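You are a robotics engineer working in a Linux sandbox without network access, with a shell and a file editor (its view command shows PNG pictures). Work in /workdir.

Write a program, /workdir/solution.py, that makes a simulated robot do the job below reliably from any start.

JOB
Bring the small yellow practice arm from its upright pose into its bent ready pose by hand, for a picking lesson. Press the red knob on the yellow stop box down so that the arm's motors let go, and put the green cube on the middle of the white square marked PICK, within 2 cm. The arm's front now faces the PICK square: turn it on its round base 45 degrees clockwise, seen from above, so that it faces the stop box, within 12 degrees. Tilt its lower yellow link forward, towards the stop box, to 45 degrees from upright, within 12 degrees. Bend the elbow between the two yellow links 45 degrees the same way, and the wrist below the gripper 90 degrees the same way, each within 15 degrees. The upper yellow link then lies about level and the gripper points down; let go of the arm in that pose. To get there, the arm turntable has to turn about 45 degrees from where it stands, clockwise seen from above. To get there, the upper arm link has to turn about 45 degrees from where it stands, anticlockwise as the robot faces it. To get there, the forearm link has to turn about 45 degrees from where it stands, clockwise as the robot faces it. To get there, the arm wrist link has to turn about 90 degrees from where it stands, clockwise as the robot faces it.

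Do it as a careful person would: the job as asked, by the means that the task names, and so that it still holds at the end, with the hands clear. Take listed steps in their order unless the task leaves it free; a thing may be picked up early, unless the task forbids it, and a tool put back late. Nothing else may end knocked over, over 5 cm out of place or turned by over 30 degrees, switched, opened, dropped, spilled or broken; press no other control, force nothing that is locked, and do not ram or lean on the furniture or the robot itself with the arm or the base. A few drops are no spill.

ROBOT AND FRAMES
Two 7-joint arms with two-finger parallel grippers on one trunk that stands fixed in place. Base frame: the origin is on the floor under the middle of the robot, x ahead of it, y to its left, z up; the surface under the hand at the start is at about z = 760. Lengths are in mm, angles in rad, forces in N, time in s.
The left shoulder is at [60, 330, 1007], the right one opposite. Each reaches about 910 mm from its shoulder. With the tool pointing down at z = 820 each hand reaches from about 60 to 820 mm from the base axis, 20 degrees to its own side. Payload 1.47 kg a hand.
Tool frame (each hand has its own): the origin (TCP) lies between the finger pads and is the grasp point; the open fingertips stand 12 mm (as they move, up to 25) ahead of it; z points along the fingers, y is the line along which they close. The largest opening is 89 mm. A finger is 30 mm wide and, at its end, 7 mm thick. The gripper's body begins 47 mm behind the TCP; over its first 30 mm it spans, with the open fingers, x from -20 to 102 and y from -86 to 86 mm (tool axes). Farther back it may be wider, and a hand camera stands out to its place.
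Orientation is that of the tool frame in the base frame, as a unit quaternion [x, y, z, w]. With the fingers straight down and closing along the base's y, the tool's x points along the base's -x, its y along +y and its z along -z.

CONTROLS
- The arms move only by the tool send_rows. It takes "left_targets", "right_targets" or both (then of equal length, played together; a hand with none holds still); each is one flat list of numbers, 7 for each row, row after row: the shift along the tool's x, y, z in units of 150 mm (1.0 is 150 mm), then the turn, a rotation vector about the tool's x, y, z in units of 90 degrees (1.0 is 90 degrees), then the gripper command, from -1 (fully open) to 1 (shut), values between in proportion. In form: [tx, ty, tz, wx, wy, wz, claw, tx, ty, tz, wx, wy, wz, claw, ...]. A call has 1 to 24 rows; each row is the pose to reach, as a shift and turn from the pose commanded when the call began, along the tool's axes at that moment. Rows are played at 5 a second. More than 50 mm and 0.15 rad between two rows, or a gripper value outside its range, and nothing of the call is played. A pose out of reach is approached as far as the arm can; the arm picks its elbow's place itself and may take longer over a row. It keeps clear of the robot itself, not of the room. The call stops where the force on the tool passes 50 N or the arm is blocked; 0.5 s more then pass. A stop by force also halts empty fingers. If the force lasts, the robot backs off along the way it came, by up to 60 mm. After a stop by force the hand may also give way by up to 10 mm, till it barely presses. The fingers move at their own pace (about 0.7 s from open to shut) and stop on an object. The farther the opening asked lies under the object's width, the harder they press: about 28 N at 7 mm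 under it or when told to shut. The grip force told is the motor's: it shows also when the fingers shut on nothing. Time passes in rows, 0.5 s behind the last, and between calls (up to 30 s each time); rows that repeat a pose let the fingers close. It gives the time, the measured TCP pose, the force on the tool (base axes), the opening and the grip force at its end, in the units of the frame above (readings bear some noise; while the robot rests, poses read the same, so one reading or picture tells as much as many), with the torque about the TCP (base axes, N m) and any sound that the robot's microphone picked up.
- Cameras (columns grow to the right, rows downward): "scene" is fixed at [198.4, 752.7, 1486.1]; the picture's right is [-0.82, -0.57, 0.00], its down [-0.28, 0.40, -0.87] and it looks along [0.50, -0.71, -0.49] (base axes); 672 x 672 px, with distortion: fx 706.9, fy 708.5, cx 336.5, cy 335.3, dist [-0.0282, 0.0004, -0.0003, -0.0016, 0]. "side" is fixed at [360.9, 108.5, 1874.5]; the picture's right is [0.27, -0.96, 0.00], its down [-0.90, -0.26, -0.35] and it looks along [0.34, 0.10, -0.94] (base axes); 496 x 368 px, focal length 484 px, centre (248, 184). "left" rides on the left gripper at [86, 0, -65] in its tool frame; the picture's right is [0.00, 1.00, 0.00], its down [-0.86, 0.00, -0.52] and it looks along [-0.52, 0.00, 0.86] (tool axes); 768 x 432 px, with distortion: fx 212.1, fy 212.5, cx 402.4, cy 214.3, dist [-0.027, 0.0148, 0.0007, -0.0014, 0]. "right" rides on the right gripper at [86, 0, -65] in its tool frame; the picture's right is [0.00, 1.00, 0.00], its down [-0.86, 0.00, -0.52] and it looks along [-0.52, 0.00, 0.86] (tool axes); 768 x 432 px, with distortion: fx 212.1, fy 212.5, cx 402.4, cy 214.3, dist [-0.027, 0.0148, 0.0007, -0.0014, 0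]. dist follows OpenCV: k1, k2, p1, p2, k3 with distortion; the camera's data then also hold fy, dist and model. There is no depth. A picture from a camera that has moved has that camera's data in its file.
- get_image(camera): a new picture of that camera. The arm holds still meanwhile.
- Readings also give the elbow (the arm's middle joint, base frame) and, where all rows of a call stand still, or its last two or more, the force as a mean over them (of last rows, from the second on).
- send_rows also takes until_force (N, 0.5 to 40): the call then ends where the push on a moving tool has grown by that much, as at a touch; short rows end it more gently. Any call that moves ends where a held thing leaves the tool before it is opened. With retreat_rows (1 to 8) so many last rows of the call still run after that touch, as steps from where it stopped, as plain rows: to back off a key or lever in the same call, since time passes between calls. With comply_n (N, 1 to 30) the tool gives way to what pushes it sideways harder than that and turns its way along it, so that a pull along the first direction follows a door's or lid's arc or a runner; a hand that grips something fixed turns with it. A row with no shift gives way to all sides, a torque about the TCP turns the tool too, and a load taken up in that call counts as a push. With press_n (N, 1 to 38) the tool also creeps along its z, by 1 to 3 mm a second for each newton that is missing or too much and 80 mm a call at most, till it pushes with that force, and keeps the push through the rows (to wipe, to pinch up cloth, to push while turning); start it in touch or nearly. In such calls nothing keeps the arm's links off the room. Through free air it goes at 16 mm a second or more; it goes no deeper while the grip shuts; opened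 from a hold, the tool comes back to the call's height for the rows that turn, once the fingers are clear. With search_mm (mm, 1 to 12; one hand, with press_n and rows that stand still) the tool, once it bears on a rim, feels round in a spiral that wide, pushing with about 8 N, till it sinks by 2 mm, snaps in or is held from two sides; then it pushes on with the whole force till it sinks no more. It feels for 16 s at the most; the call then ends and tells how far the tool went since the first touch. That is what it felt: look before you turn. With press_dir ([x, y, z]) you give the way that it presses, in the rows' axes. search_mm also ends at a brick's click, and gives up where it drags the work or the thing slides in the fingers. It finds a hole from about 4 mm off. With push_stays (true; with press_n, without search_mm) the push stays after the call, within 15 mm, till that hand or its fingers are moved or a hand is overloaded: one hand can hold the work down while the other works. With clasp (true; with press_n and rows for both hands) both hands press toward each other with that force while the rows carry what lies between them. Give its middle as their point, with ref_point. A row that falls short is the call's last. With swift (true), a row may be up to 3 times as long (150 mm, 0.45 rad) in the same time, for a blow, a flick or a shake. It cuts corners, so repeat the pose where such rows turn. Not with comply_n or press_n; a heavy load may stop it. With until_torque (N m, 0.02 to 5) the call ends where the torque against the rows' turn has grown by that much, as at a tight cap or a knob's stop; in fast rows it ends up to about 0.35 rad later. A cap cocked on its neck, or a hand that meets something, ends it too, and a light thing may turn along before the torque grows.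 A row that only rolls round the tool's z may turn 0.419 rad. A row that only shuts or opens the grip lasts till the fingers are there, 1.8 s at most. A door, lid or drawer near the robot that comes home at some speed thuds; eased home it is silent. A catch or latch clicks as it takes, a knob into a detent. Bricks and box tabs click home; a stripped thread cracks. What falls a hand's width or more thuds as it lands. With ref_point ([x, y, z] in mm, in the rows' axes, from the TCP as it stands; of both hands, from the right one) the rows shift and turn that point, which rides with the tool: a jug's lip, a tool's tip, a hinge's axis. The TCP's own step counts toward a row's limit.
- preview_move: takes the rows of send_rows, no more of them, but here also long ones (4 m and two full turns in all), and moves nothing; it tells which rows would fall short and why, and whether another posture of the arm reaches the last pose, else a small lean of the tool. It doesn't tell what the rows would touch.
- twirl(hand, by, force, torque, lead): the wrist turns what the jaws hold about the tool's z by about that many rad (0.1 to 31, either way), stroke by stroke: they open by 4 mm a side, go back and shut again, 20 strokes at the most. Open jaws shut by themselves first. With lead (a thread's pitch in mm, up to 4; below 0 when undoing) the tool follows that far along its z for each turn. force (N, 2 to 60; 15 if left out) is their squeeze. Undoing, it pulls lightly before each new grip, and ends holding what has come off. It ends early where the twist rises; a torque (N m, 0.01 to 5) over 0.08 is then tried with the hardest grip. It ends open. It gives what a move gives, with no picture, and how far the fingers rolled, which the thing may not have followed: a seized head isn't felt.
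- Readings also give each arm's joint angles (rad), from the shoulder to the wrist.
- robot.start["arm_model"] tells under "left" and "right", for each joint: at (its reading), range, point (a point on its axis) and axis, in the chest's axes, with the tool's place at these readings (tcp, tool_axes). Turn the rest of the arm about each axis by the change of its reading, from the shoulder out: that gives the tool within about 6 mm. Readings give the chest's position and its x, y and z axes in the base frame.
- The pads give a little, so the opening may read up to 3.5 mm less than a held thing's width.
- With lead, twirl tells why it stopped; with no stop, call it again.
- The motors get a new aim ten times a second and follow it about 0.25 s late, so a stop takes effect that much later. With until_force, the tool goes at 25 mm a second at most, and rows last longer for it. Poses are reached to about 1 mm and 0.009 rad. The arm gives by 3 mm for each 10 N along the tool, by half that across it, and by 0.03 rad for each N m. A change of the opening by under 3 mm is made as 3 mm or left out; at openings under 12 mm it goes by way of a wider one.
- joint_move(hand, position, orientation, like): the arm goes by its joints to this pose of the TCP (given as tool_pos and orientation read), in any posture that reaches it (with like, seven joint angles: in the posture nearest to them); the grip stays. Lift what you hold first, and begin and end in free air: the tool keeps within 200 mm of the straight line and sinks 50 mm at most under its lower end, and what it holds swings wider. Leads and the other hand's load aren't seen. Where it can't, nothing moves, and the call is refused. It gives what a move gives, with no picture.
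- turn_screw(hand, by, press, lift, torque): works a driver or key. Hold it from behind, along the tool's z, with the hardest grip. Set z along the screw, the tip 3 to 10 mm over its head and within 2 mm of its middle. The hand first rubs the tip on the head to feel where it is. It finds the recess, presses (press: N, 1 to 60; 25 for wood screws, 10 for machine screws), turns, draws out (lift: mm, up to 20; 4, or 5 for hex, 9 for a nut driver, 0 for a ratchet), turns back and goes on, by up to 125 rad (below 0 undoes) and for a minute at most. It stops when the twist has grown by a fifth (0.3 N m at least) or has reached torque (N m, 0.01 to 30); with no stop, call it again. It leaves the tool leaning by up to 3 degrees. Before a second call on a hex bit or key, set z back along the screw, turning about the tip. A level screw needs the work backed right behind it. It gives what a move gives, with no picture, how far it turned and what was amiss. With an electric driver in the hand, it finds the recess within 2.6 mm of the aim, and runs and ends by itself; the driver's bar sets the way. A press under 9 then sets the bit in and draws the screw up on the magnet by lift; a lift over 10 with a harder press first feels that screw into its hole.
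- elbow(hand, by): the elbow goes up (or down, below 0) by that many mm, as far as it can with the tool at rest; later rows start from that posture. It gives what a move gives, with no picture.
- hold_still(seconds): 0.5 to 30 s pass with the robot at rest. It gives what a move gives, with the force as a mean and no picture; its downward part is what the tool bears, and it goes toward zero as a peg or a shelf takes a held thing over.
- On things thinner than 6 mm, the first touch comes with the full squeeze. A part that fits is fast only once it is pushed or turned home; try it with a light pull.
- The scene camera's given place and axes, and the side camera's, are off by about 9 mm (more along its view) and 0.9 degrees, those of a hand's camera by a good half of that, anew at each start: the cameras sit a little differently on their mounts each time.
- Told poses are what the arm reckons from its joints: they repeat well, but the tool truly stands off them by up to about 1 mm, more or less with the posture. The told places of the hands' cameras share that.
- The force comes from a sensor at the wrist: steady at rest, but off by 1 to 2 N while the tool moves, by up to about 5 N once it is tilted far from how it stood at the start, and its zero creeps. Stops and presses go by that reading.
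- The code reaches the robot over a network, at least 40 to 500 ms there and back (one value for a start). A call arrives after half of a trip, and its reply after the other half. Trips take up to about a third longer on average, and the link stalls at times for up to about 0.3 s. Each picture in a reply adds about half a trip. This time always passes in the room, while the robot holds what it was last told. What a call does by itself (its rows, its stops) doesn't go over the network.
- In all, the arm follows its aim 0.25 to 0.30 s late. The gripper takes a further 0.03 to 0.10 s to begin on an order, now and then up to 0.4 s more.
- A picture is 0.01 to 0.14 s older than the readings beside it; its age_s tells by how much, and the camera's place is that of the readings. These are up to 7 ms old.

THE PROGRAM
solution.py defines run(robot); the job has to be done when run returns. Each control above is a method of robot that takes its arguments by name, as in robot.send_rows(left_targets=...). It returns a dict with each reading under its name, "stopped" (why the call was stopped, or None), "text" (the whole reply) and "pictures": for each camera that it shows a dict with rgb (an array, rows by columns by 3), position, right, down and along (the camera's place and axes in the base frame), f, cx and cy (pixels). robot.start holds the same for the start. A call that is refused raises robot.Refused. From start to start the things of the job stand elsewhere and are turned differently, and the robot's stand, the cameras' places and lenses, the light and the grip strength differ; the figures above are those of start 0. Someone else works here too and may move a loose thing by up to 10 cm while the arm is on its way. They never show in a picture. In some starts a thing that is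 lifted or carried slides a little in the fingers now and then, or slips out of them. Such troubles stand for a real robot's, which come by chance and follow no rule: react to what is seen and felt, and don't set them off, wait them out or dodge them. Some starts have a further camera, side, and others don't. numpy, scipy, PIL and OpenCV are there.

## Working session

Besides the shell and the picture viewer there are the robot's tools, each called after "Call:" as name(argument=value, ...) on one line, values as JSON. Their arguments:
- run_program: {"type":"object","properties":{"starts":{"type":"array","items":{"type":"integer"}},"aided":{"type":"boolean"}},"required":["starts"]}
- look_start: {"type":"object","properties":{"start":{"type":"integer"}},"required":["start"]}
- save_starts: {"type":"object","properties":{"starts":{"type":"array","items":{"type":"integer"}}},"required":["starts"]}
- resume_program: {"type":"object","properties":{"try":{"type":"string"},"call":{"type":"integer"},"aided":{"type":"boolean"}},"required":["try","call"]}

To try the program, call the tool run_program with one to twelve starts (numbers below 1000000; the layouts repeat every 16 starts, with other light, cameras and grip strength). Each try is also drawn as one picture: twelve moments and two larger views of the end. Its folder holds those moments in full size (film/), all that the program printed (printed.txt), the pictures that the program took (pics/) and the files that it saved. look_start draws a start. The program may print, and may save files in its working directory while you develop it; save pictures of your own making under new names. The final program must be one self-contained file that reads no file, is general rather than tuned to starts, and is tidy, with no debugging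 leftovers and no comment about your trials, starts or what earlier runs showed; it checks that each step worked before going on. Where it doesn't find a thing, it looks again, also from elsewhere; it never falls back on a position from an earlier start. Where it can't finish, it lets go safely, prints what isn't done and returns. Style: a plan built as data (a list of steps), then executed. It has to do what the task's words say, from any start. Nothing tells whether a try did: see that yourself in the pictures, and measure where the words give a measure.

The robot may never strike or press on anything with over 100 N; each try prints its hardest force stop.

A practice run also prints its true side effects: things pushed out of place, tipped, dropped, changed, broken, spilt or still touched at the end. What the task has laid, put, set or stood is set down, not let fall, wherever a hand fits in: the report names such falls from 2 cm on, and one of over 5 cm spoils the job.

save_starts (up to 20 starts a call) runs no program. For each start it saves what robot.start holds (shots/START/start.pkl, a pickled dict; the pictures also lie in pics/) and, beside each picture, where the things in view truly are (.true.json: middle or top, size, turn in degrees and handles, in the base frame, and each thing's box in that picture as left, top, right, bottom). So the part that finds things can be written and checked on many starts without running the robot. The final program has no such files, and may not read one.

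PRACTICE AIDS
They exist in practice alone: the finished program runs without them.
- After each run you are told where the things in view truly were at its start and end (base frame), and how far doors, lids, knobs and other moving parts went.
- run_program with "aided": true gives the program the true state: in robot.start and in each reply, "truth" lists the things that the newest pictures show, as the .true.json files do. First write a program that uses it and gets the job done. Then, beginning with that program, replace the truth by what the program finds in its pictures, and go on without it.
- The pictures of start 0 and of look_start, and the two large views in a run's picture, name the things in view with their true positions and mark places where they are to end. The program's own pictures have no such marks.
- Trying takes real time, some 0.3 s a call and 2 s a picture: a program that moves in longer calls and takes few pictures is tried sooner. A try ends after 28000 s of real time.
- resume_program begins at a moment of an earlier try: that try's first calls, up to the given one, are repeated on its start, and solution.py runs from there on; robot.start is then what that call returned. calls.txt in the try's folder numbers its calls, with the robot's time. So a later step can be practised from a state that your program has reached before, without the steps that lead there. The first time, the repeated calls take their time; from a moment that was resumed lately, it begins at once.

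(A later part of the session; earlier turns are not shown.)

Call:
run_program(starts=[200,196,231,318,405,520,644,777,859,961])

```text
start 200: the program ran to its end; ended at 214 s after 114 calls; force stops 0; side effects: none; picture: runs/018_start200/film.png
truly, at the start (base frame, mm): emergency stop knob middle [640.0, 330.0, 836.0], slid to 0.0 (shut 0.0, open 7.0); test cube middle [605.0, -83.0, 772.0], turned 69.0 degrees; pick sticker top [670.0, 80.0, 760.0], turned -90.0 degrees; arm turntable middle [900.0, 80.0, 852.0], turned to 0.0 degrees (shut 0.0, open 90.0); upper arm link middle [900.0, 80.0, 964.0], turned to -0.0 degrees (shut 0.0, open 85.0); forearm link middle [900.0, 80.0, 1100.0], turned to -0.0 degrees (shut 0.0, open 120.0); arm wrist link middle [900.0, 80.0, 1190.0], turned to -0.0 degrees (shut 0.0, open 90.0)
truly, at the end (base frame, mm): emergency stop knob middle [640.0, 330.0, 829.0], slid to 7.0 (shut 0.0, open 7.0); test cube middle [670.0, 79.0, 772.0], turned 34.0 degrees; pick sticker top [670.0, 80.0, 760.0], turned -90.0 degrees; arm turntable middle [900.0, 80.0, 852.0], turned to -44.2 degrees (shut 0.0, open 90.0); upper arm link middle [854.0, 124.0, 937.0], turned to 46.2 degrees (shut 0.0, open 85.0); forearm link middle [768.0, 208.0, 979.0], turned to 43.5 degrees (shut 0.0, open 120.0); arm wrist link middle [728.0, 247.0, 945.0], turned to 88.5 degrees (shut 0.0, open 90.0); right gripper jaw middle [709.0, 228.0, 906.0], slid to 0.0 (shut 0.0, open 21.0); peg block middle [545.0, 170.0, 773.0], turned -90.0 degrees; brass peg middle [545.0, 220.0, 796.0], turned -90.0 degrees; test cube middle [441.0, -20.0, 772.0], turned -99.0 degrees; left gripper jaw middle [746.0, 267.0, 906.0],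 slid to 0.0 (shut 0.0, open 21.0); steel peg middle [540.0, 310.0, 790.0], turned -90.0 degrees; test cube middle [441.0, -164.0, 772.0], turned -71.0 degrees; test cube middle [449.0, -236.0, 772.0], turned -57.0 degrees; steel parts dish middle [758.0, 325.0, 777.0], turned -90.0 degrees
truly, parts that move: emergency stop knob slides from 0 (shut) to 7 (open) mm: 0 at the start, 0 to 7 on the way, 7 at the end; arm turntable turns from 0 (shut) to 90 (open) degrees: 0 at the start, -44.6 to 0.1 on the way, -44.2 at the end; upper arm link turns from 0 (shut) to 85 (open) degrees: -0 at the start, -0.2 to 46.3 on the way, 46.2 at the end; forearm link turns from 0 (shut) to 120 (open) degrees: -0 at the start, -0 to 44.1 on the way, 43.5 at the end; arm wrist link turns from 0 (shut) to 90 (open) degrees: -0 at the start, -0 to 88.5 on the way, 88.5 at the end; free key slides from 0 (shut) to 1 (open) mm: -0 at the start, -0 to -0 on the way, -0 at the end; open key slides from 0 (shut) to 1 (open) mm: -0 at the start, -0 to -0 on the way, -0 at the end; speed key slides from 0 (shut) to 1 (open) mm: -0 at the start, -0 to -0 on the way, -0 at the end

start 196: the program ran to its end; ended at 193 s after 109 calls; force stops 0; side effects: none; picture: runs/018_start196/film.png
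truly, at the start (base frame, mm): emergency stop knob middle [640.0, 230.0, 836.0], slid to 0.0 (shut 0.0, open 7.0); test cube middle [368.0, -192.0, 772.0], turned -85.0 degrees; pick sticker top [670.0, -20.0, 760.0], turned -90.0 degrees; arm turntable middle [900.0, -20.0, 852.0], turned to 0.0 degrees (shut 0.0, open 90.0); upper arm link middle [900.0, -20.0, 964.0], turned to -0.0 degrees (shut 0.0, open 85.0); forearm link middle [900.0, -20.0, 1100.0], turned to -0.0 degrees (shut 0.0, open 120.0); arm wrist link middle [900.0, -20.0, 1190.0], turned to -0.0 degrees (shut 0.0, open 90.0)
truly, at the end (base frame, mm): emergency stop knob middle [640.0, 230.0, 829.0], slid to 7.0 (shut 0.0, open 7.0); test cube middle [670.0, -21.0, 772.0], turned -30.0 degrees; pick sticker top [670.0, -20.0, 760.0], turned -90.0 degrees; arm turntable middle [900.0, -20.0, 852.0], turned to -44.5 degrees (shut 0.0, open 90.0); upper arm link middle [854.0, 25.0, 936.0], turned to 47.2 degrees (shut 0.0, open 85.0); forearm link middle [768.0, 110.0, 976.0], turned to 44.0 degrees (shut 0.0, open 120.0); arm wrist link middle [729.0, 148.0, 940.0], turned to 88.2 degrees (shut 0.0, open 90.0); right gripper jaw middle [709.0, 130.0, 900.0], slid to 0.0 (shut 0.0, open 21.0); peg block middle [545.0, 70.0, 773.0], turned -90.0 degrees; brass peg middle [545.0, 120.0, 796.0], turned -90.0 degrees; left gripper jaw middle [747.0, 168.0, 900.0], slid to 0.0 (shut 0.0, open 21.0); test cube middle [360.0, -120.0, 772.0], turned -99.0 degrees; steel peg middle [540.0, 210.0, 790.0], turned -90.0 degrees; test cube middle [360.0, -264.0, 772.0], turned -71.0 degrees; cross screwdriver middle [380.0, -480.0, 775.0], turned -86.0 degrees; steel parts dish middle [758.0, 225.0,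 777.0], turned -90.0 degrees
truly, parts that move: emergency stop knob slides from 0 (shut) to 7 (open) mm: 0 at the start, 0 to 7 on the way, 7 at the end; arm turntable turns from 0 (shut) to 90 (open) degrees: 0 at the start, -44.5 to 0 on the way, -44.5 at the end; upper arm link turns from 0 (shut) to 85 (open) degrees: -0 at the start, -0.1 to 47.3 on the way, 47.2 at the end; forearm link turns from 0 (shut) to 120 (open) degrees: -0 at the start, -0 to 44.2 on the way, 44 at the end; arm wrist link turns from 0 (shut) to 90 (open) degrees: -0 at the start, -0 to 88.2 on the way, 88.2 at the end; bench scale tare button slides from 0 (shut) to 2 (open) mm: -0 at the start, -0 to -0 on the way, -0 at the end; left gripper jaw slides from 0 (shut) to 21 (open) mm: 0 at the start, 0 to 0 on the way, 0 at the end; right gripper jaw slides from 0 (shut) to 21 (open) mm: 0 at the start, 0 to 0 on the way, 0 at the end

start 231: the program ran to its end; ended at 207 s after 113 calls; force stops 0; side effects: none; picture: runs/018_start231/film.png
truly, at the start (base frame, mm): emergency stop knob middle [640.0, 230.0, 836.0], slid to 0.0 (shut 0.0, open 7.0); test cube middle [565.0, -322.0, 772.0], turned -100.0 degrees; pick sticker top [670.0, -20.0, 760.0], turned -90.0 degrees; arm turntable middle [900.0, -20.0, 852.0], turned to 0.0 degrees (shut 0.0, open 90.0); upper arm link middle [900.0, -20.0, 964.0], turned to -0.0 degrees (shut 0.0, open 85.0); forearm link middle [900.0, -20.0, 1100.0], turned to -0.0 degrees (shut 0.0, open 120.0); arm wrist link middle [900.0, -20.0, 1190.0], turned to -0.0 degrees (shut 0.0, open 90.0)
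truly, at the end (base frame, mm): emergency stop knob middle [640.0, 230.0, 829.0], slid to 7.0 (shut 0.0, open 7.0); test cube middle [670.0, -18.0, 772.0], turned -153.0 degrees; pick sticker top [670.0, -20.0, 760.0], turned -90.0 degrees; arm turntable middle [900.0, -20.0, 852.0], turned to -45.6 degrees (shut 0.0, open 90.0); upper arm link middle [855.0, 25.0, 937.0], turned to 46.1 degrees (shut 0.0, open 85.0); forearm link middle [772.0, 111.0, 979.0], turned to 44.1 degrees (shut 0.0, open 120.0); arm wrist link middle [733.0, 151.0, 944.0], turned to 88.5 degrees (shut 0.0, open 90.0); right gripper jaw middle [713.0, 133.0, 905.0], slid to 0.0 (shut 0.0, open 21.0); peg block middle [545.0, 70.0, 773.0], turned -90.0 degrees; brass peg middle [545.0, 120.0, 796.0], turned -90.0 degrees; left gripper jaw middle [752.0, 170.0, 905.0], slid to 0.0 (shut 0.0, open 21.0); steel peg middle [540.0, 210.0, 790.0], turned -90.0 degrees; test cube middle [555.0, -273.0, 772.0], turned -99.0 degrees; cross screwdriver middle [575.0, -633.0, 775.0], turned -86.0 degrees; steel parts dish middle [758.0, 225.0, 777.0], turned -90.0 degrees; test cube middle [563.0, -489.0, 772.0], turned -57.0 degrees
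truly, parts that move: emergency stop knob slides from 0 (shut) to 7 (open) mm: 0 at the start, 0 to 7 on the way, 7 at the end; arm turntable turns from 0 (shut) to 90 (open) degrees: 0 at the start, -45.8 to 0 on the way, -45.6 at the end; upper arm link turns from 0 (shut) to 85 (open) degrees: -0 at the start, -0 to 46.1 on the way, 46.1 at the end; forearm link turns from 0 (shut) to 120 (open) degrees: -0 at the start, -0 to 44.2 on the way, 44.1 at the end; arm wrist link turns from 0 (shut) to 90 (open) degrees: -0 at the start, -0 to 88.5 on the way, 88.5 at the end; bench scale tare button slides from 0 (shut) to 2 (open) mm: -0 at the start, -0 to -0 on the way, -0 at the end; right gripper jaw slides from 0 (shut) to 21 (open) mm: 0 at the start, 0 to 0 on the way, 0 at the end; left gripper jaw slides from 0 (shut) to 21 (open) mm: 0 at the start, 0 to 0 on the way, 0 at the end

start 318: the program ran to its end; ended at 235 s after 114 calls; force stops 0; side effects: none; picture: runs/018_start318/film.png
truly, at the start (base frame, mm): emergency stop knob middle [640.0, 230.0, 836.0], slid to 0.0 (shut 0.0, open 7.0); test cube middle [632.0, -255.0, 772.0], turned -163.0 degrees; pick sticker top [670.0, -20.0, 760.0], turned -90.0 degrees; arm turntable middle [900.0, -20.0, 852.0], turned to 0.0 degrees (shut 0.0, open 90.0); upper arm link middle [900.0, -20.0, 964.0], turned to -0.0 degrees (shut 0.0, open 85.0); forearm link middle [900.0, -20.0, 1100.0], turned to -0.0 degrees (shut 0.0, open 120.0); arm wrist link middle [900.0, -20.0, 1190.0], turned to -0.0 degrees (shut 0.0, open 90.0)
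truly, at the end (base frame, mm): emergency stop knob middle [640.0, 230.0, 829.0], slid to 7.0 (shut 0.0, open 7.0); test cube middle [667.0, -22.0, 772.0], turned -153.0 degrees; pick sticker top [670.0, -20.0, 760.0], turned -90.0 degrees; arm turntable middle [900.0, -20.0, 852.0], turned to -45.3 degrees (shut 0.0, open 90.0); upper arm link middle [855.0, 25.0, 937.0], turned to 45.4 degrees (shut 0.0, open 85.0); forearm link middle [772.0, 109.0, 981.0], turned to 44.3 degrees (shut 0.0, open 120.0); arm wrist link middle [733.0, 149.0, 947.0], turned to 88.9 degrees (shut 0.0, open 90.0); right gripper jaw middle [713.0, 131.0, 907.0], slid to 0.0 (shut 0.0, open 21.0); peg block middle [545.0, 70.0, 773.0], turned -90.0 degrees; brass peg middle [545.0, 120.0, 796.0], turned -90.0 degrees; test cube middle [555.0, -180.0, 772.0], turned -99.0 degrees; left gripper jaw middle [751.0, 168.0, 907.0], slid to 0.0 (shut 0.0, open 21.0); steel peg middle [540.0, 210.0, 790.0], turned -90.0 degrees; test cube middle [555.0, -324.0, 772.0], turned -71.0 degrees; cross screwdriver middle [575.0, -540.0, 775.0], turned -86.0 degrees; steel parts dish middle [758.0, 225.0, 777.0], turned -90.0 degrees
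truly, parts that move: emergency stop knob slides from 0 (shut) to 7 (open) mm: 0 at the start, 0 to 7 on the way, 7 at the end; arm turntable turns from 0 (shut) to 90 (open) degrees: 0 at the start, -45.3 to 0.1 on the way, -45.3 at the end; upper arm link turns from 0 (shut) to 85 (open) degrees: -0 at the start, -0 to 45.6 on the way, 45.4 at the end; forearm link turns from 0 (shut) to 120 (open) degrees: -0 at the start, -0 to 44.6 on the way, 44.3 at the end; arm wrist link turns from 0 (shut) to 90 (open) degrees: -0 at the start, -0 to 88.9 on the way, 88.9 at the end; bench scale tare button slides from 0 (shut) to 2 (open) mm: -0 at the start, -0 to -0 on the way, -0 at the end; left gripper jaw slides from 0 (shut) to 21 (open) mm: 0 at the start, 0 to 0 on the way, 0 at the end; right gripper jaw slides from 0 (shut) to 21 (open) mm: 0 at the start, 0 to 0 on the way, 0 at the end

start 405: the program ran to its end; ended at 200 s after 113 calls; force stops 0; side effects: none; picture: runs/018_start405/film.png
truly, at the start (base frame, mm): emergency stop knob middle [640.0, 280.0, 836.0], slid to 0.0 (shut 0.0, open 7.0); test cube middle [635.0, -128.0, 772.0], turned -146.0 degrees; pick sticker top [670.0, 30.0, 760.0], turned -90.0 degrees; arm turntable middle [900.0, 30.0, 852.0], turned to 0.0 degrees (shut 0.0, open 90.0); upper arm link middle [900.0, 30.0, 964.0], turned to -0.0 degrees (shut 0.0, open 85.0); forearm link middle [900.0, 30.0, 1100.0], turned to -0.0 degrees (shut 0.0, open 120.0); arm wrist link middle [900.0, 30.0, 1190.0], turned to -0.0 degrees (shut 0.0, open 90.0)
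truly, at the end (base frame, mm): emergency stop knob middle [640.0, 280.0, 829.0], slid to 7.0 (shut 0.0, open 7.0); test cube middle [671.0, 29.0, 772.0], turned -150.0 degrees; pick sticker top [670.0, 30.0, 760.0], turned -90.0 degrees; arm turntable middle [900.0, 30.0, 852.0], turned to -45.5 degrees (shut 0.0, open 90.0); upper arm link middle [855.0, 75.0, 937.0], turned to 46.1 degrees (shut 0.0, open 85.0); forearm link middle [771.0, 161.0, 980.0], turned to 43.4 degrees (shut 0.0, open 120.0); arm wrist link middle [732.0, 200.0, 946.0], turned to 89.0 degrees (shut 0.0, open 90.0); test cube middle [555.0, -25.0, 772.0], turned -99.0 degrees; right gripper jaw middle [713.0, 182.0, 906.0], slid to 0.0 (shut 0.0, open 21.0); peg block middle [545.0, 120.0, 773.0], turned -90.0 degrees; brass peg middle [545.0, 170.0, 796.0], turned -90.0 degrees; left gripper jaw middle [751.0, 220.0, 906.0], slid to 0.0 (shut 0.0, open 21.0); test cube middle [555.0, -169.0, 772.0], turned -71.0 degrees; steel peg middle [540.0, 260.0, 790.0], turned -90.0 degrees; test cube middle [563.0, -241.0, 772.0], turned -57.0 degrees; steel parts dish middle [758.0, 275.0, 777.0], turned -90.0 degrees
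truly, parts that move: emergency stop knob slides from 0 (shut) to 7 (open) mm: 0 at the start, 0 to 7 on the way, 7 at the end; arm turntable turns from 0 (shut) to 90 (open) degrees: 0 at the start, -45.6 to 0 on the way, -45.5 at the end; upper arm link turns from 0 (shut) to 85 (open) degrees: -0 at the start, -0 to 46.1 on the way, 46.1 at the end; forearm link turns from 0 (shut) to 120 (open) degrees: -0 at the start, -0 to 43.5 on the way, 43.4 at the end; arm wrist link turns from 0 (shut) to 90 (open) degrees: -0 at the start, -0 to 89 on the way, 89 at the end; bench scale tare button slides from 0 (shut) to 2 (open) mm: -0 at the start, -0 to -0 on the way, -0 at the end; left gripper jaw slides from 0 (shut) to 21 (open) mm: 0 at the start, 0 to 0 on the way, 0 at the end; right gripper jaw slides from 0 (shut) to 21 (open) mm: 0 at the start, 0 to 0 on the way, 0 at the end

start 520: the program ran to its end; ended at 206 s after 116 calls; force stops 0; side effects: none; picture: runs/018_start520/film.png
truly, at the start (base frame, mm): emergency stop knob middle [640.0, 330.0, 836.0], slid to 0.0 (shut 0.0, open 7.0); test cube middle [605.0, -83.0, 772.0], turned 69.0 degrees; pick sticker top [670.0, 80.0, 760.0], turned -90.0 degrees; arm turntable middle [900.0, 80.0, 852.0], turned to 0.0 degrees (shut 0.0, open 90.0); upper arm link middle [900.0, 80.0, 964.0], turned to -0.0 degrees (shut 0.0, open 85.0); forearm link middle [900.0, 80.0, 1100.0], turned to -0.0 degrees (shut 0.0, open 120.0); arm wrist link middle [900.0, 80.0, 1190.0], turned to -0.0 degrees (shut 0.0, open 90.0)
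truly, at the end (base frame, mm): emergency stop knob middle [640.0, 330.0, 829.0], slid to 7.0 (shut 0.0, open 7.0); test cube middle [671.0, 76.0, 772.0], turned 33.0 degrees; pick sticker top [670.0, 80.0, 760.0], turned -90.0 degrees; arm turntable middle [900.0, 80.0, 852.0], turned to -45.2 degrees (shut 0.0, open 90.0); upper arm link middle [855.0, 125.0, 937.0], turned to 46.0 degrees (shut 0.0, open 85.0); forearm link middle [771.0, 210.0, 979.0], turned to 44.1 degrees (shut 0.0, open 120.0); arm wrist link middle [732.0, 249.0, 945.0], turned to 89.0 degrees (shut 0.0, open 90.0); right gripper jaw middle [713.0, 231.0, 905.0], slid to 0.0 (shut 0.0, open 21.0); peg block middle [545.0, 170.0, 773.0], turned -90.0 degrees; brass peg middle [545.0, 220.0, 796.0], turned -90.0 degrees; test cube middle [441.0, -20.0, 772.0], turned -99.0 degrees; left gripper jaw middle [751.0, 268.0, 905.0], slid to 0.0 (shut 0.0, open 21.0); steel peg middle [540.0, 310.0, 790.0], turned -90.0 degrees; test cube middle [441.0, -164.0, 772.0], turned -71.0 degrees; steel parts dish middle [758.0, 325.0, 777.0], turned -90.0 degrees; test cube middle [449.0, -236.0, 772.0], turned -57.0 degrees
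truly, parts that move: emergency stop knob slides from 0 (shut) to 7 (open) mm: 0 at the start, 0 to 7 on the way, 7 at the end; arm turntable turns from 0 (shut) to 90 (open) degrees: 0 at the start, -45.2 to 0.2 on the way, -45.2 at the end; upper arm link turns from 0 (shut) to 85 (open) degrees: -0 at the start, -0.1 to 46.1 on the way, 46 at the end; forearm link turns from 0 (shut) to 120 (open) degrees: -0 at the start, -0 to 44.6 on the way, 44.1 at the end; arm wrist link turns from 0 (shut) to 90 (open) degrees: -0 at the start, -0 to 89 on the way, 89 at the end; free key slides from 0 (shut) to 1 (open) mm: -0 at the start, -0 to -0 on the way, -0 at the end; open key slides from 0 (shut) to 1 (open) mm: -0 at the start, -0 to -0 on the way, -0 at the end; speed key slides from 0 (shut) to 1 (open) mm: -0 at the start, -0 to -0 on the way, -0 at the end

start 644: the program ran to its end; ended at 234 s after 112 calls; force stops 0; side effects: none; picture: runs/018_start644/film.png
truly, at the start (base frame, mm): emergency stop knob middle [640.0, 230.0, 836.0], slid to 0.0 (shut 0.0, open 7.0); test cube middle [368.0, -192.0, 772.0], turned -85.0 degrees; pick sticker top [670.0, -20.0, 760.0], turned -90.0 degrees; arm turntable middle [900.0, -20.0, 852.0], turned to 0.0 degrees (shut 0.0, open 90.0); upper arm link middle [900.0, -20.0, 964.0], turned to -0.0 degrees (shut 0.0, open 85.0); forearm link middle [900.0, -20.0, 1100.0], turned to -0.0 degrees (shut 0.0, open 120.0); arm wrist link middle [900.0, -20.0, 1190.0], turned to -0.0 degrees (shut 0.0, open 90.0)
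truly, at the end (base frame, mm): emergency stop knob middle [640.0, 230.0, 829.0], slid to 7.0 (shut 0.0, open 7.0); test cube middle [671.0, -20.0, 772.0], turned -30.0 degrees; pick sticker top [670.0, -20.0, 760.0], turned -90.0 degrees; arm turntable middle [900.0, -20.0, 852.0], turned to -44.9 degrees (shut 0.0, open 90.0); upper arm link middle [854.0, 25.0, 936.0], turned to 46.3 degrees (shut 0.0, open 85.0); forearm link middle [770.0, 110.0, 979.0], turned to 43.5 degrees (shut 0.0, open 120.0); arm wrist link middle [731.0, 149.0, 945.0], turned to 89.1 degrees (shut 0.0, open 90.0); right gripper jaw middle [711.0, 130.0, 905.0], slid to 0.0 (shut 0.0, open 21.0); peg block middle [545.0, 70.0, 773.0], turned -90.0 degrees; brass peg middle [545.0, 120.0, 796.0], turned -90.0 degrees; left gripper jaw middle [749.0, 168.0, 905.0], slid to 0.0 (shut 0.0, open 21.0); test cube middle [360.0, -120.0, 772.0], turned -99.0 degrees; steel peg middle [540.0, 210.0, 790.0], turned -90.0 degrees; test cube middle [360.0, -264.0, 772.0], turned -71.0 degrees; cross screwdriver middle [380.0, -480.0, 775.0], turned -86.0 degrees; steel parts dish middle [758.0, 225.0, 777.0], turned -90.0 degrees
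truly, parts that move: emergency stop knob slides from 0 (shut) to 7 (open) mm: 0 at the start, 0 to 7 on the way, 7 at the end; arm turntable turns from 0 (shut) to 90 (open) degrees: 0 at the start, -45.1 to 0.2 on the way, -44.9 at the end; upper arm link turns from 0 (shut) to 85 (open) degrees: -0 at the start, -0.1 to 46.4 on the way, 46.3 at the end; forearm link turns from 0 (shut) to 120 (open) degrees: -0 at the start, -0 to 44 on the way, 43.5 at the end; arm wrist link turns from 0 (shut) to 90 (open) degrees: -0 at the start, -0 to 89.1 on the way, 89.1 at the end; bench scale tare button slides from 0 (shut) to 2 (open) mm: -0 at the start, -0 to -0 on the way, -0 at the end; left gripper jaw slides from 0 (shut) to 21 (open) mm: 0 at the start, 0 to 0 on the way, 0 at the end; right gripper jaw slides from 0 (shut) to 21 (open) mm: 0 at the start, 0 to 0 on the way, 0 at the end

start 777: the program ran to its end; ended at 186 s after 111 calls; force stops 0; side effects: none; picture: runs/018_start777/film.png
truly, at the start (base frame, mm): emergency stop knob middle [640.0, 380.0, 836.0], slid to 0.0 (shut 0.0, open 7.0); test cube middle [618.0, 25.0, 772.0], turned 144.0 degrees; pick sticker top [670.0, 130.0, 760.0], turned -90.0 degrees; arm turntable middle [900.0, 130.0, 852.0], turned to 0.0 degrees (shut 0.0, open 90.0); upper arm link middle [900.0, 130.0, 964.0], turned to -0.0 degrees (shut 0.0, open 85.0); forearm link middle [900.0, 130.0, 1100.0], turned to -0.0 degrees (shut 0.0, open 120.0); arm wrist link middle [900.0, 130.0, 1190.0], turned to -0.0 degrees (shut 0.0, open 90.0)
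truly, at the end (base frame, mm): emergency stop knob middle [640.0, 380.0, 829.0], slid to 7.0 (shut 0.0, open 7.0); test cube middle [670.0, 132.0, 772.0], turned 162.0 degrees; pick sticker top [670.0, 130.0, 760.0], turned -90.0 degrees; arm turntable middle [900.0, 130.0, 852.0], turned to -45.7 degrees (shut 0.0, open 90.0); upper arm link middle [856.0, 175.0, 938.0], turned to 45.2 degrees (shut 0.0, open 85.0); forearm link middle [773.0, 260.0, 983.0], turned to 42.7 degrees (shut 0.0, open 120.0); arm wrist link middle [733.0, 300.0, 951.0], turned to 88.6 degrees (shut 0.0, open 90.0); test cube middle [555.0, 112.0, 772.0], turned -99.0 degrees; right gripper jaw middle [713.0, 283.0, 911.0], slid to 0.0 (shut 0.0, open 21.0); peg block middle [545.0, 220.0, 773.0], turned -90.0 degrees; brass peg middle [545.0, 270.0, 796.0], turned -90.0 degrees; test cube middle [555.0, -32.0, 772.0], turned -71.0 degrees; left gripper jaw middle [751.0, 321.0, 911.0], slid to 0.0 (shut 0.0, open 21.0); steel peg middle [540.0, 360.0, 790.0], turned -90.0 degrees; test cube middle [563.0, -104.0, 772.0], turned -57.0 degrees; steel parts dish middle [758.0, 375.0, 777.0], turned -90.0 degrees
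truly, parts that move: emergency stop knob slides from 0 (shut) to 7 (open) mm: 0 at the start, 0 to 7 on the way, 7 at the end; arm turntable turns from 0 (shut) to 90 (open) degrees: 0 at the start, -45.8 to 0.3 on the way, -45.7 at the end; upper arm link turns from 0 (shut) to 85 (open) degrees: -0 at the start, -0 to 45.7 on the way, 45.2 at the end; forearm link turns from 0 (shut) to 120 (open) degrees: -0 at the start, -0 to 43.7 on the way, 42.7 at the end; arm wrist link turns from 0 (shut) to 90 (open) degrees: -0 at the start, -0 to 88.6 on the way, 88.6 at the end; free key slides from 0 (shut) to 1 (open) mm: -0 at the start, -0 to -0 on the way, -0 at the end; open key slides from 0 (shut) to 1 (open) mm: -0 at the start, -0 to -0 on the way, -0 at the end; speed key slides from 0 (shut) to 1 (open) mm: -0 at the start, -0 to -0 on the way, -0 at the end

start 859: the program ran to its end; ended at 181 s after 96 calls; force stops 1, the hardest at 59 N; side effects: arm fore is still touched; picture: runs/018_start859/film.png
truly, at the start (base frame, mm): emergency stop knob middle [640.0, 330.0, 836.0], slid to 0.0 (shut 0.0, open 7.0); test cube middle [538.0, -202.0, 772.0], turned 79.0 degrees; pick sticker top [670.0, 80.0, 760.0], turned -90.0 degrees; arm turntable middle [900.0, 80.0, 852.0], turned to 0.0 degrees (shut 0.0, open 90.0); upper arm link middle [900.0, 80.0, 964.0], turned to -0.0 degrees (shut 0.0, open 85.0); forearm link middle [900.0, 80.0, 1100.0], turned to -0.0 degrees (shut 0.0, open 120.0); arm wrist link middle [900.0, 80.0, 1190.0], turned to -0.0 degrees (shut 0.0, open 90.0)
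truly, at the end (base frame, mm): emergency stop knob middle [640.0, 330.0, 829.0], slid to 7.0 (shut 0.0, open 7.0); test cube middle [669.0, 77.0, 772.0], turned 124.0 degrees; pick sticker top [670.0, 80.0, 760.0], turned -90.0 degrees; arm turntable middle [900.0, 80.0, 852.0], turned to -33.0 degrees (shut 0.0, open 90.0); upper arm link middle [836.0, 121.0, 921.0], turned to 59.1 degrees (shut 0.0, open 85.0); forearm link middle [729.0, 191.0, 947.0], turned to 34.8 degrees (shut 0.0, open 120.0); arm wrist link middle [654.0, 239.0, 941.0], turned to 0.5 degrees (shut 0.0, open 90.0); left gripper jaw middle [636.0, 283.0, 938.0], slid to 0.0 (shut 0.0, open 21.0); right gripper jaw middle [607.0, 238.0, 938.0], slid to 0.0 (shut 0.0, open 21.0); steel parts dish middle [758.0, 325.0, 777.0], turned -90.0 degrees; bench scale tare button middle [864.0, 260.0, 779.0], slid to -0.0 (shut 0.0, open 2.0); brass peg middle [545.0, 220.0, 796.0], turned -90.0 degrees; peg block middle [545.0, 170.0, 773.0], turned -90.0 degrees; steel peg middle [540.0, 310.0, 790.0], turned -90.0 degrees; bench scale middle [950.0, 315.0, 769.0], turned -90.0 degrees; test cube middle [555.0, -112.0, 772.0], turned -99.0 degrees
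truly, parts that move: emergency stop knob slides from 0 (shut) to 7 (open) mm: 0 at the start, 0 to 7 on the way, 7 at the end; arm turntable turns from 0 (shut) to 90 (open) degrees: 0 at the start, -46 to 0.2 on the way, -33 at the end; upper arm link turns from 0 (shut) to 85 (open) degrees: -0 at the start, -0.2 to 59.1 on the way, 59.1 at the end; forearm link turns from 0 (shut) to 120 (open) degrees: -0 at the start, -0 to 46.9 on the way, 34.8 at the end; arm wrist link turns from 0 (shut) to 90 (open) degrees: -0 at the start, -0 to 0.5 on the way, 0.5 at the end; open key slides from 0 (shut) to 1 (open) mm: -0 at the start, -0 to -0 on the way, -0 at the end; speed key slides from 0 (shut) to 1 (open) mm: -0 at the start, -0 to -0 on the way, -0 at the end; wrist plus key slides from 0 (shut) to 1 (open) mm: -0 at the start, -0 to -0 on the way, -0 at the end
Stopped: the left hand was stopped on its way.
Not done: bend the elbow; bend the wrist; check the pose with the hands clear; check that the cube is still on PICK.

start 961: the program ran to its end; ended at 220 s after 111 calls; force stops 0; side effects: none; picture: runs/018_start961/film.png
truly, at the start (base frame, mm): emergency stop knob middle [640.0, 330.0, 836.0], slid to 0.0 (shut 0.0, open 7.0); test cube middle [532.0, -60.0, 772.0], turned -154.0 degrees; pick sticker top [670.0, 80.0, 760.0], turned -90.0 degrees; arm turntable middle [900.0, 80.0, 852.0], turned to 0.0 degrees (shut 0.0, open 90.0); upper arm link middle [900.0, 80.0, 964.0], turned to -0.0 degrees (shut 0.0, open 85.0); forearm link middle [900.0, 80.0, 1100.0], turned to -0.0 degrees (shut 0.0, open 120.0); arm wrist link middle [900.0, 80.0, 1190.0], turned to -0.0 degrees (shut 0.0, open 90.0)
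truly, at the end (base frame, mm): emergency stop knob middle [640.0, 330.0, 829.0], slid to 7.0 (shut 0.0, open 7.0); test cube middle [669.0, 77.0, 772.0], turned -146.0 degrees; pick sticker top [670.0, 80.0, 760.0], turned -90.0 degrees; arm turntable middle [900.0, 80.0, 852.0], turned to -44.9 degrees (shut 0.0, open 90.0); upper arm link middle [855.0, 125.0, 937.0], turned to 46.1 degrees (shut 0.0, open 85.0); forearm link middle [770.0, 209.0, 978.0], turned to 44.6 degrees (shut 0.0, open 120.0); arm wrist link middle [731.0, 248.0, 943.0], turned to 88.0 degrees (shut 0.0, open 90.0); right gripper jaw middle [711.0, 230.0, 903.0], slid to 0.0 (shut 0.0, open 21.0); peg block middle [545.0, 170.0, 773.0], turned -90.0 degrees; brass peg middle [545.0, 220.0, 796.0], turned -90.0 degrees; test cube middle [469.0, -20.0, 772.0], turned -99.0 degrees; left gripper jaw middle [749.0, 268.0, 903.0], slid to 0.0 (shut 0.0, open 21.0); steel peg middle [540.0, 310.0, 790.0], turned -90.0 degrees; test cube middle [469.0, -164.0, 772.0], turned -71.0 degrees; test cube middle [477.0, -236.0, 772.0], turned -57.0 degrees; steel parts dish middle [758.0, 325.0, 777.0], turned -90.0 degrees
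truly, parts that move: emergency stop knob slides from 0 (shut) to 7 (open) mm: 0 at the start, 0 to 7 on the way, 7 at the end; arm turntable turns from 0 (shut) to 90 (open) degrees: 0 at the start, -44.9 to 0 on the way, -44.9 at the end; upper arm link turns from 0 (shut) to 85 (open) degrees: -0 at the start, -0.2 to 46.3 on the way, 46.1 at the end; forearm link turns from 0 (shut) to 120 (open) degrees: -0 at the start, -0 to 45 on the way, 44.6 at the end; arm wrist link turns from 0 (shut) to 90 (open) degrees: -0 at the start, -0 to 88 on the way, 88 at the end; free key slides from 0 (shut) to 1 (open) mm: -0 at the start, -0 to -0 on the way, -0 at the end; open key slides from 0 (shut) to 1 (open) mm: -0 at the start, -0 to -0 on the way, -0 at the end; speed key slides from 0 (shut) to 1 (open) mm: -0 at the start, -0 to -0 on the way, -0 at the end
```

```bash
cd /workdir; ls dev; wc -l dev/p*.py; tail -50 runs/018_start859/log.txt | cut -c1-260
```

```text
aik.py
build.sh
cam.py
com.py
dbg.py
e1.py
e2.py
e3.py
kin.py
lg.py
lib0.py
off.py
p0_head.py
p1_view.py
p2_calib.py
p3_find.py
p4_fit.py
p5_kin.py
p6_hand.py
p7_steps.py
p8_arm.py
p9_plan.py
post.py
post2.py
post3.py
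side.py
sim.py
stats.py
t1.py
t2.py
t3.py
t4.py
t5.py
t_a.py
t_c.py
t_col.py
t_dim.py
t_f.py
t_f2.py
t_k.py
t_k2.py
t_k3.py
t_k4.py
t_m.py
t_o.py
t_y.py
x1.py
  112 dev/p0_head.py
   92 dev/p1_view.py
   39 dev/p2_calib.py
   45 dev/p3_find.py
   56 dev/p4_fit.py
   71 dev/p5_kin.py
  133 dev/p6_hand.py
  221 dev/p7_steps.py
  174 dev/p8_arm.py
   38 dev/p9_plan.py
   20 dev/post.py
   15 dev/post2.py
   18 dev/post3.py
 1034 total
  #53 send_ 1 l t=100.8 p=888,93,994 F=-6,-0,-1 w=59.2 q=-0.3,1.5,1.4,1.0,-0.7,0.3,-0.7 e=354,376,1026  
  #54 send_ 1 l t=101.7 p=888,93,994 F=-1,0,-1 w=58.8 q=-0.3,1.5,1.4,1.0,-0.7,0.3,-0.7 e=353,376,1026  
  #55 send_ 1 l t=102.8 p=888,93,994 F=-0,0,-1 w=88.7 q=-0.3,1.5,1.4,1.0,-0.7,0.3,-0.7 e=353,376,1026  
  #56 send_ 4 l t=104.4 p=841,141,1014 F=0,0,-1 w=88.7 q=-0.6,1.4,1.4,1.4,-0.8,0.2,-0.6 e=325,458,1054  
  #57 send_ 2 l t=106.4 p=806,178,994 F=0,0,-1 w=88.7 q=-0.8,1.4,1.4,1.6,-0.8,0.1,-0.6 e=297,504,1055  
  #58 send_ 4 l t=108.8 p=692,138,1034 F=0,0,-1 w=88.7 q=-1.0,0.9,1.3,2.1,-0.8,-0.2,-0.2 e=239,505,1168  
Done: turn the practice arm to face the stop box.
  #59 joint 0 l t=110.3 p=692,138,1035 F=-0,0,-1 w=88.7 q=-0.8,0.5,1.1,2.1,-0.5,-0.1,-0.1 e=200,415,1256  
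  #60 joint 0 l t=111.6 p=692,138,1037 F=-0,1,-1 w=88.7 q=-0.5,0.3,0.9,2.0,-0.0,0.1,0.0 e=177,353,1280  
  #61 joint 0 l t=113.4 p=692,136,1041 F=-0,0,-0 w=88.7 q=0.0,0.2,0.3,1.9,0.7,0.4,0.3 e=170,315,1283  
  #62 joint 0 l t=115.1 p=693,137,1043 F=-1,0,-1 w=88.7 q=0.4,0.2,-0.3,1.9,1.5,0.6,0.6 e=170,295,1281  
  #63 joint 0 l t=116.8 p=693,137,1047 F=-0,-0,-0 w=88.7 q=0.9,0.3,-0.9,2.0,2.2,1.0,0.9 e=166,256,1275  
  #64 send_ 4 l t=118.3 p=813,169,1007 F=-0,0,-1 w=88.7 q=0.6,0.8,-0.8,1.6,2.3,1.1,1.1 e=273,226,1187  
  #65 send_ 1 l t=119.3 p=813,171,1006 F=-0,0,-1 w=88.7 q=0.6,0.8,-0.8,1.6,2.3,1.1,1.1 e=273,226,1187  
  #66 send_22 l t=124.3 p=890,92,1007 F=-0,0,-1 w=88.7 q=0.5,1.1,-0.7,1.0,2.3,0.9,1.3 e=321,226,1105  
  #67 send_ 1 l t=126.4 p=890,91,1007 F=-4,-0,-1 w=58.8 q=0.5,1.1,-0.7,1.0,2.3,0.9,1.3 e=321,226,1105  
  #68 send_24 l t=132.0 p=844,136,989 F=6,-5,4 w=58.8 q=0.5,0.9,-0.7,1.4,2.5,1.2,1.0 e=301,227,1149  
  #69 send_10 l t=134.7 p=827,154,971 F=1,-4,8 w=58.8 q=0.5,0.9,-0.7,1.5,2.6,1.3,0.9 e=302,231,1149  
  #70 send_ 3 l t=136.0 p=822,160,964 F=-2,-3,10 w=58.8 q=0.5,0.9,-0.6,1.5,2.6,1.3,0.8 e=303,233,1148  
  #71 send_ 1 l t=136.9 p=822,160,963 F=-4,-1,-1 w=58.8 q=0.5,0.9,-0.6,1.5,2.6,1.3,0.8 e=303,234,1149  
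  #72 send_ 1 l t=138.2 p=823,160,964 F=-0,0,-1 w=88.7 q=0.5,0.9,-0.6,1.5,2.6,1.3,0.8 e=304,234,1149  
  #73 send_ 4 l t=139.7 p=774,210,956 F=-0,0,-1 w=88.7 q=0.5,0.8,-0.7,1.8,2.5,1.5,0.8 e=289,245,1177  
  #74 send_ 1 l t=140.8 p=767,219,960 F=-0,0,-1 w=88.7 q=0.5,0.8,-0.7,1.8,2.5,1.5,0.8 e=281,246,1188  
  #75 send_ 5 l t=142.5 p=644,100,961 F=-0,-0,-1 w=88.7 q=0.8,0.4,-0.7,2.3,2.6,1.3,0.5 e=191,236,1257  
  #76 send_ 5 l t=144.2 p=570,48,1131 F=0,0,-1 w=88.7 q=1.1,-0.2,-0.6,2.3,2.5,0.7,0.4 e=79,359,1303  
Done: tilt the lower link.
  #77 joint 0 l t=146.2 p=589,53,1128 F=0,0,-0 w=88.7 q=0.9,-0.1,-0.7,2.1,1.6,0.8,0.2 e=101,329,1302  
  #78 joint 0 l t=148.4 p=610,58,1125 F=-0,0,-0 w=88.7 q=0.9,0.1,-0.6,1.7,0.6,0.9,0.0 e=127,292,1295  
  #79 joint 0 l t=150.5 p=630,63,1121 F=-0,0,-0 w=88.7 q=1.1,0.3,-0.6,1.5,-0.4,1.1,-0.1 e=142,233,1276  
  #80 joint 0 l t=152.1 p=640,66,1119 F=-0,0,0 w=88.7 q=1.2,0.4,-0.6,1.5,-0.9,1.2,-0.2 e=148,196,1258  
  #81 joint 0 l t=153.5 p=650,70,1118 F=-0,-0,-0 w=88.7 q=1.2,0.6,-0.5,1.5,-1.3,1.4,-0.3 e=156,157,1230  
  #82 look left [] []
    FIT arm_shape 1 [ 902.5   79.1 -225.2   45.7    0.     0. ] 4024
  #83 send_ 3 l t=155.2 p=693,108,1040 F=-0,-1,0 w=88.7 q=1.1,0.7,-0.5,1.5,-1.4,1.3,-0.2 e=188,145,1202  
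  #84 look left [] []
    FIT arm_shape 2 [ 902.5   79.1 -226.2   45.7    0.5    0. ] 10658
  #85 send_ 1 l t=157.1 p=694,109,1039 F=-0,-1,0 w=70.0 q=1.1,0.7,-0.5,1.5,-1.4,1.3,-0.2 e=188,145,1202  
  #86 send_ 1 l t=158.1 p=693,113,1039 F=-0,-0,0 w=70.0 q=1.1,0.7,-0.6,1.6,-1.4,1.2,-0.2 e=186,148,1207  
  #87 send_24 l t=163.6 p=777,193,1038 F=-0,-0,0 w=69.5 q=0.9,0.8,-0.6,1.4,-1.4,1.0,-0.2 e=234,167,1185  
  #88 send_ 1 l t=164.5 p=780,195,1038 F=-0,-0,0 w=70.0 q=0.9,0.8,-0.6,1.4,-1.4,1.0,-0.2 e=236,168,1184  
  #89 send_ 1 l t=165.8 p=780,195,1039 F=1,-2,1 w=32.5 q=0.9,0.8,-0.6,1.4,-1.4,1.0,-0.2 e=237,167,1182  
  #90 send_24 l t=171.3 p=765,212,999 F=-4,2,2 w=32.0 q=0.9,0.8,-0.6,1.5,-1.5,1.0,0.5 e=233,163,1182  
  #91 send_10 l t=174.1 p=764,214,980 F=-5,3,3 w=32.0 q=0.9,0.8,-0.6,1.5,-1.5,1.0,0.8 e=236,159,1175  
  #92 send_ 1 l t=174.9 p=764,214,979 F=-1,0,0 w=32.0 q=0.9,0.8,-0.6,1.5,-1.5,1.0,0.8 e=236,159,1175  
  #93 send_ 1 l t=176.2 p=765,220,983 F=-0,5,4 w=69.2 q=0.9,0.8,-0.6,1.5,-1.5,1.0,0.7 e=237,160,1175  
  #94 send_ 4 l t=178.3 p=725,198,966 F=0,3,-8 w=70.0 q=0.9,0.9,-0.6,1.4,-1.3,1.3,0.7 e=235,139,1154 stopped in row 4 (left hand): the force on the tool passed its limit a 
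Stopped: the left hand was stopped on its way.
Not done: bend the elbow; bend the wrist; check the pose with the hands clear; check that the cube is still on PICK.
  #95 send_ 1 l t=179.2 p=725,198,965 F=-0,3,-5 w=69.5 q=0.9,0.9,-0.6,1.4,-1.3,1.3,0.7 e=235,140,1154  
  #96 send_15 l t=180.7 p=723,195,965 F=-1,-2,-1 w=69.2 q=0.9,0.9,-0.6,1.4,-1.2,1.3,0.7 e=236,138,1150 stopped in row 4 (left hand): the force on the tool changed by as much 
```

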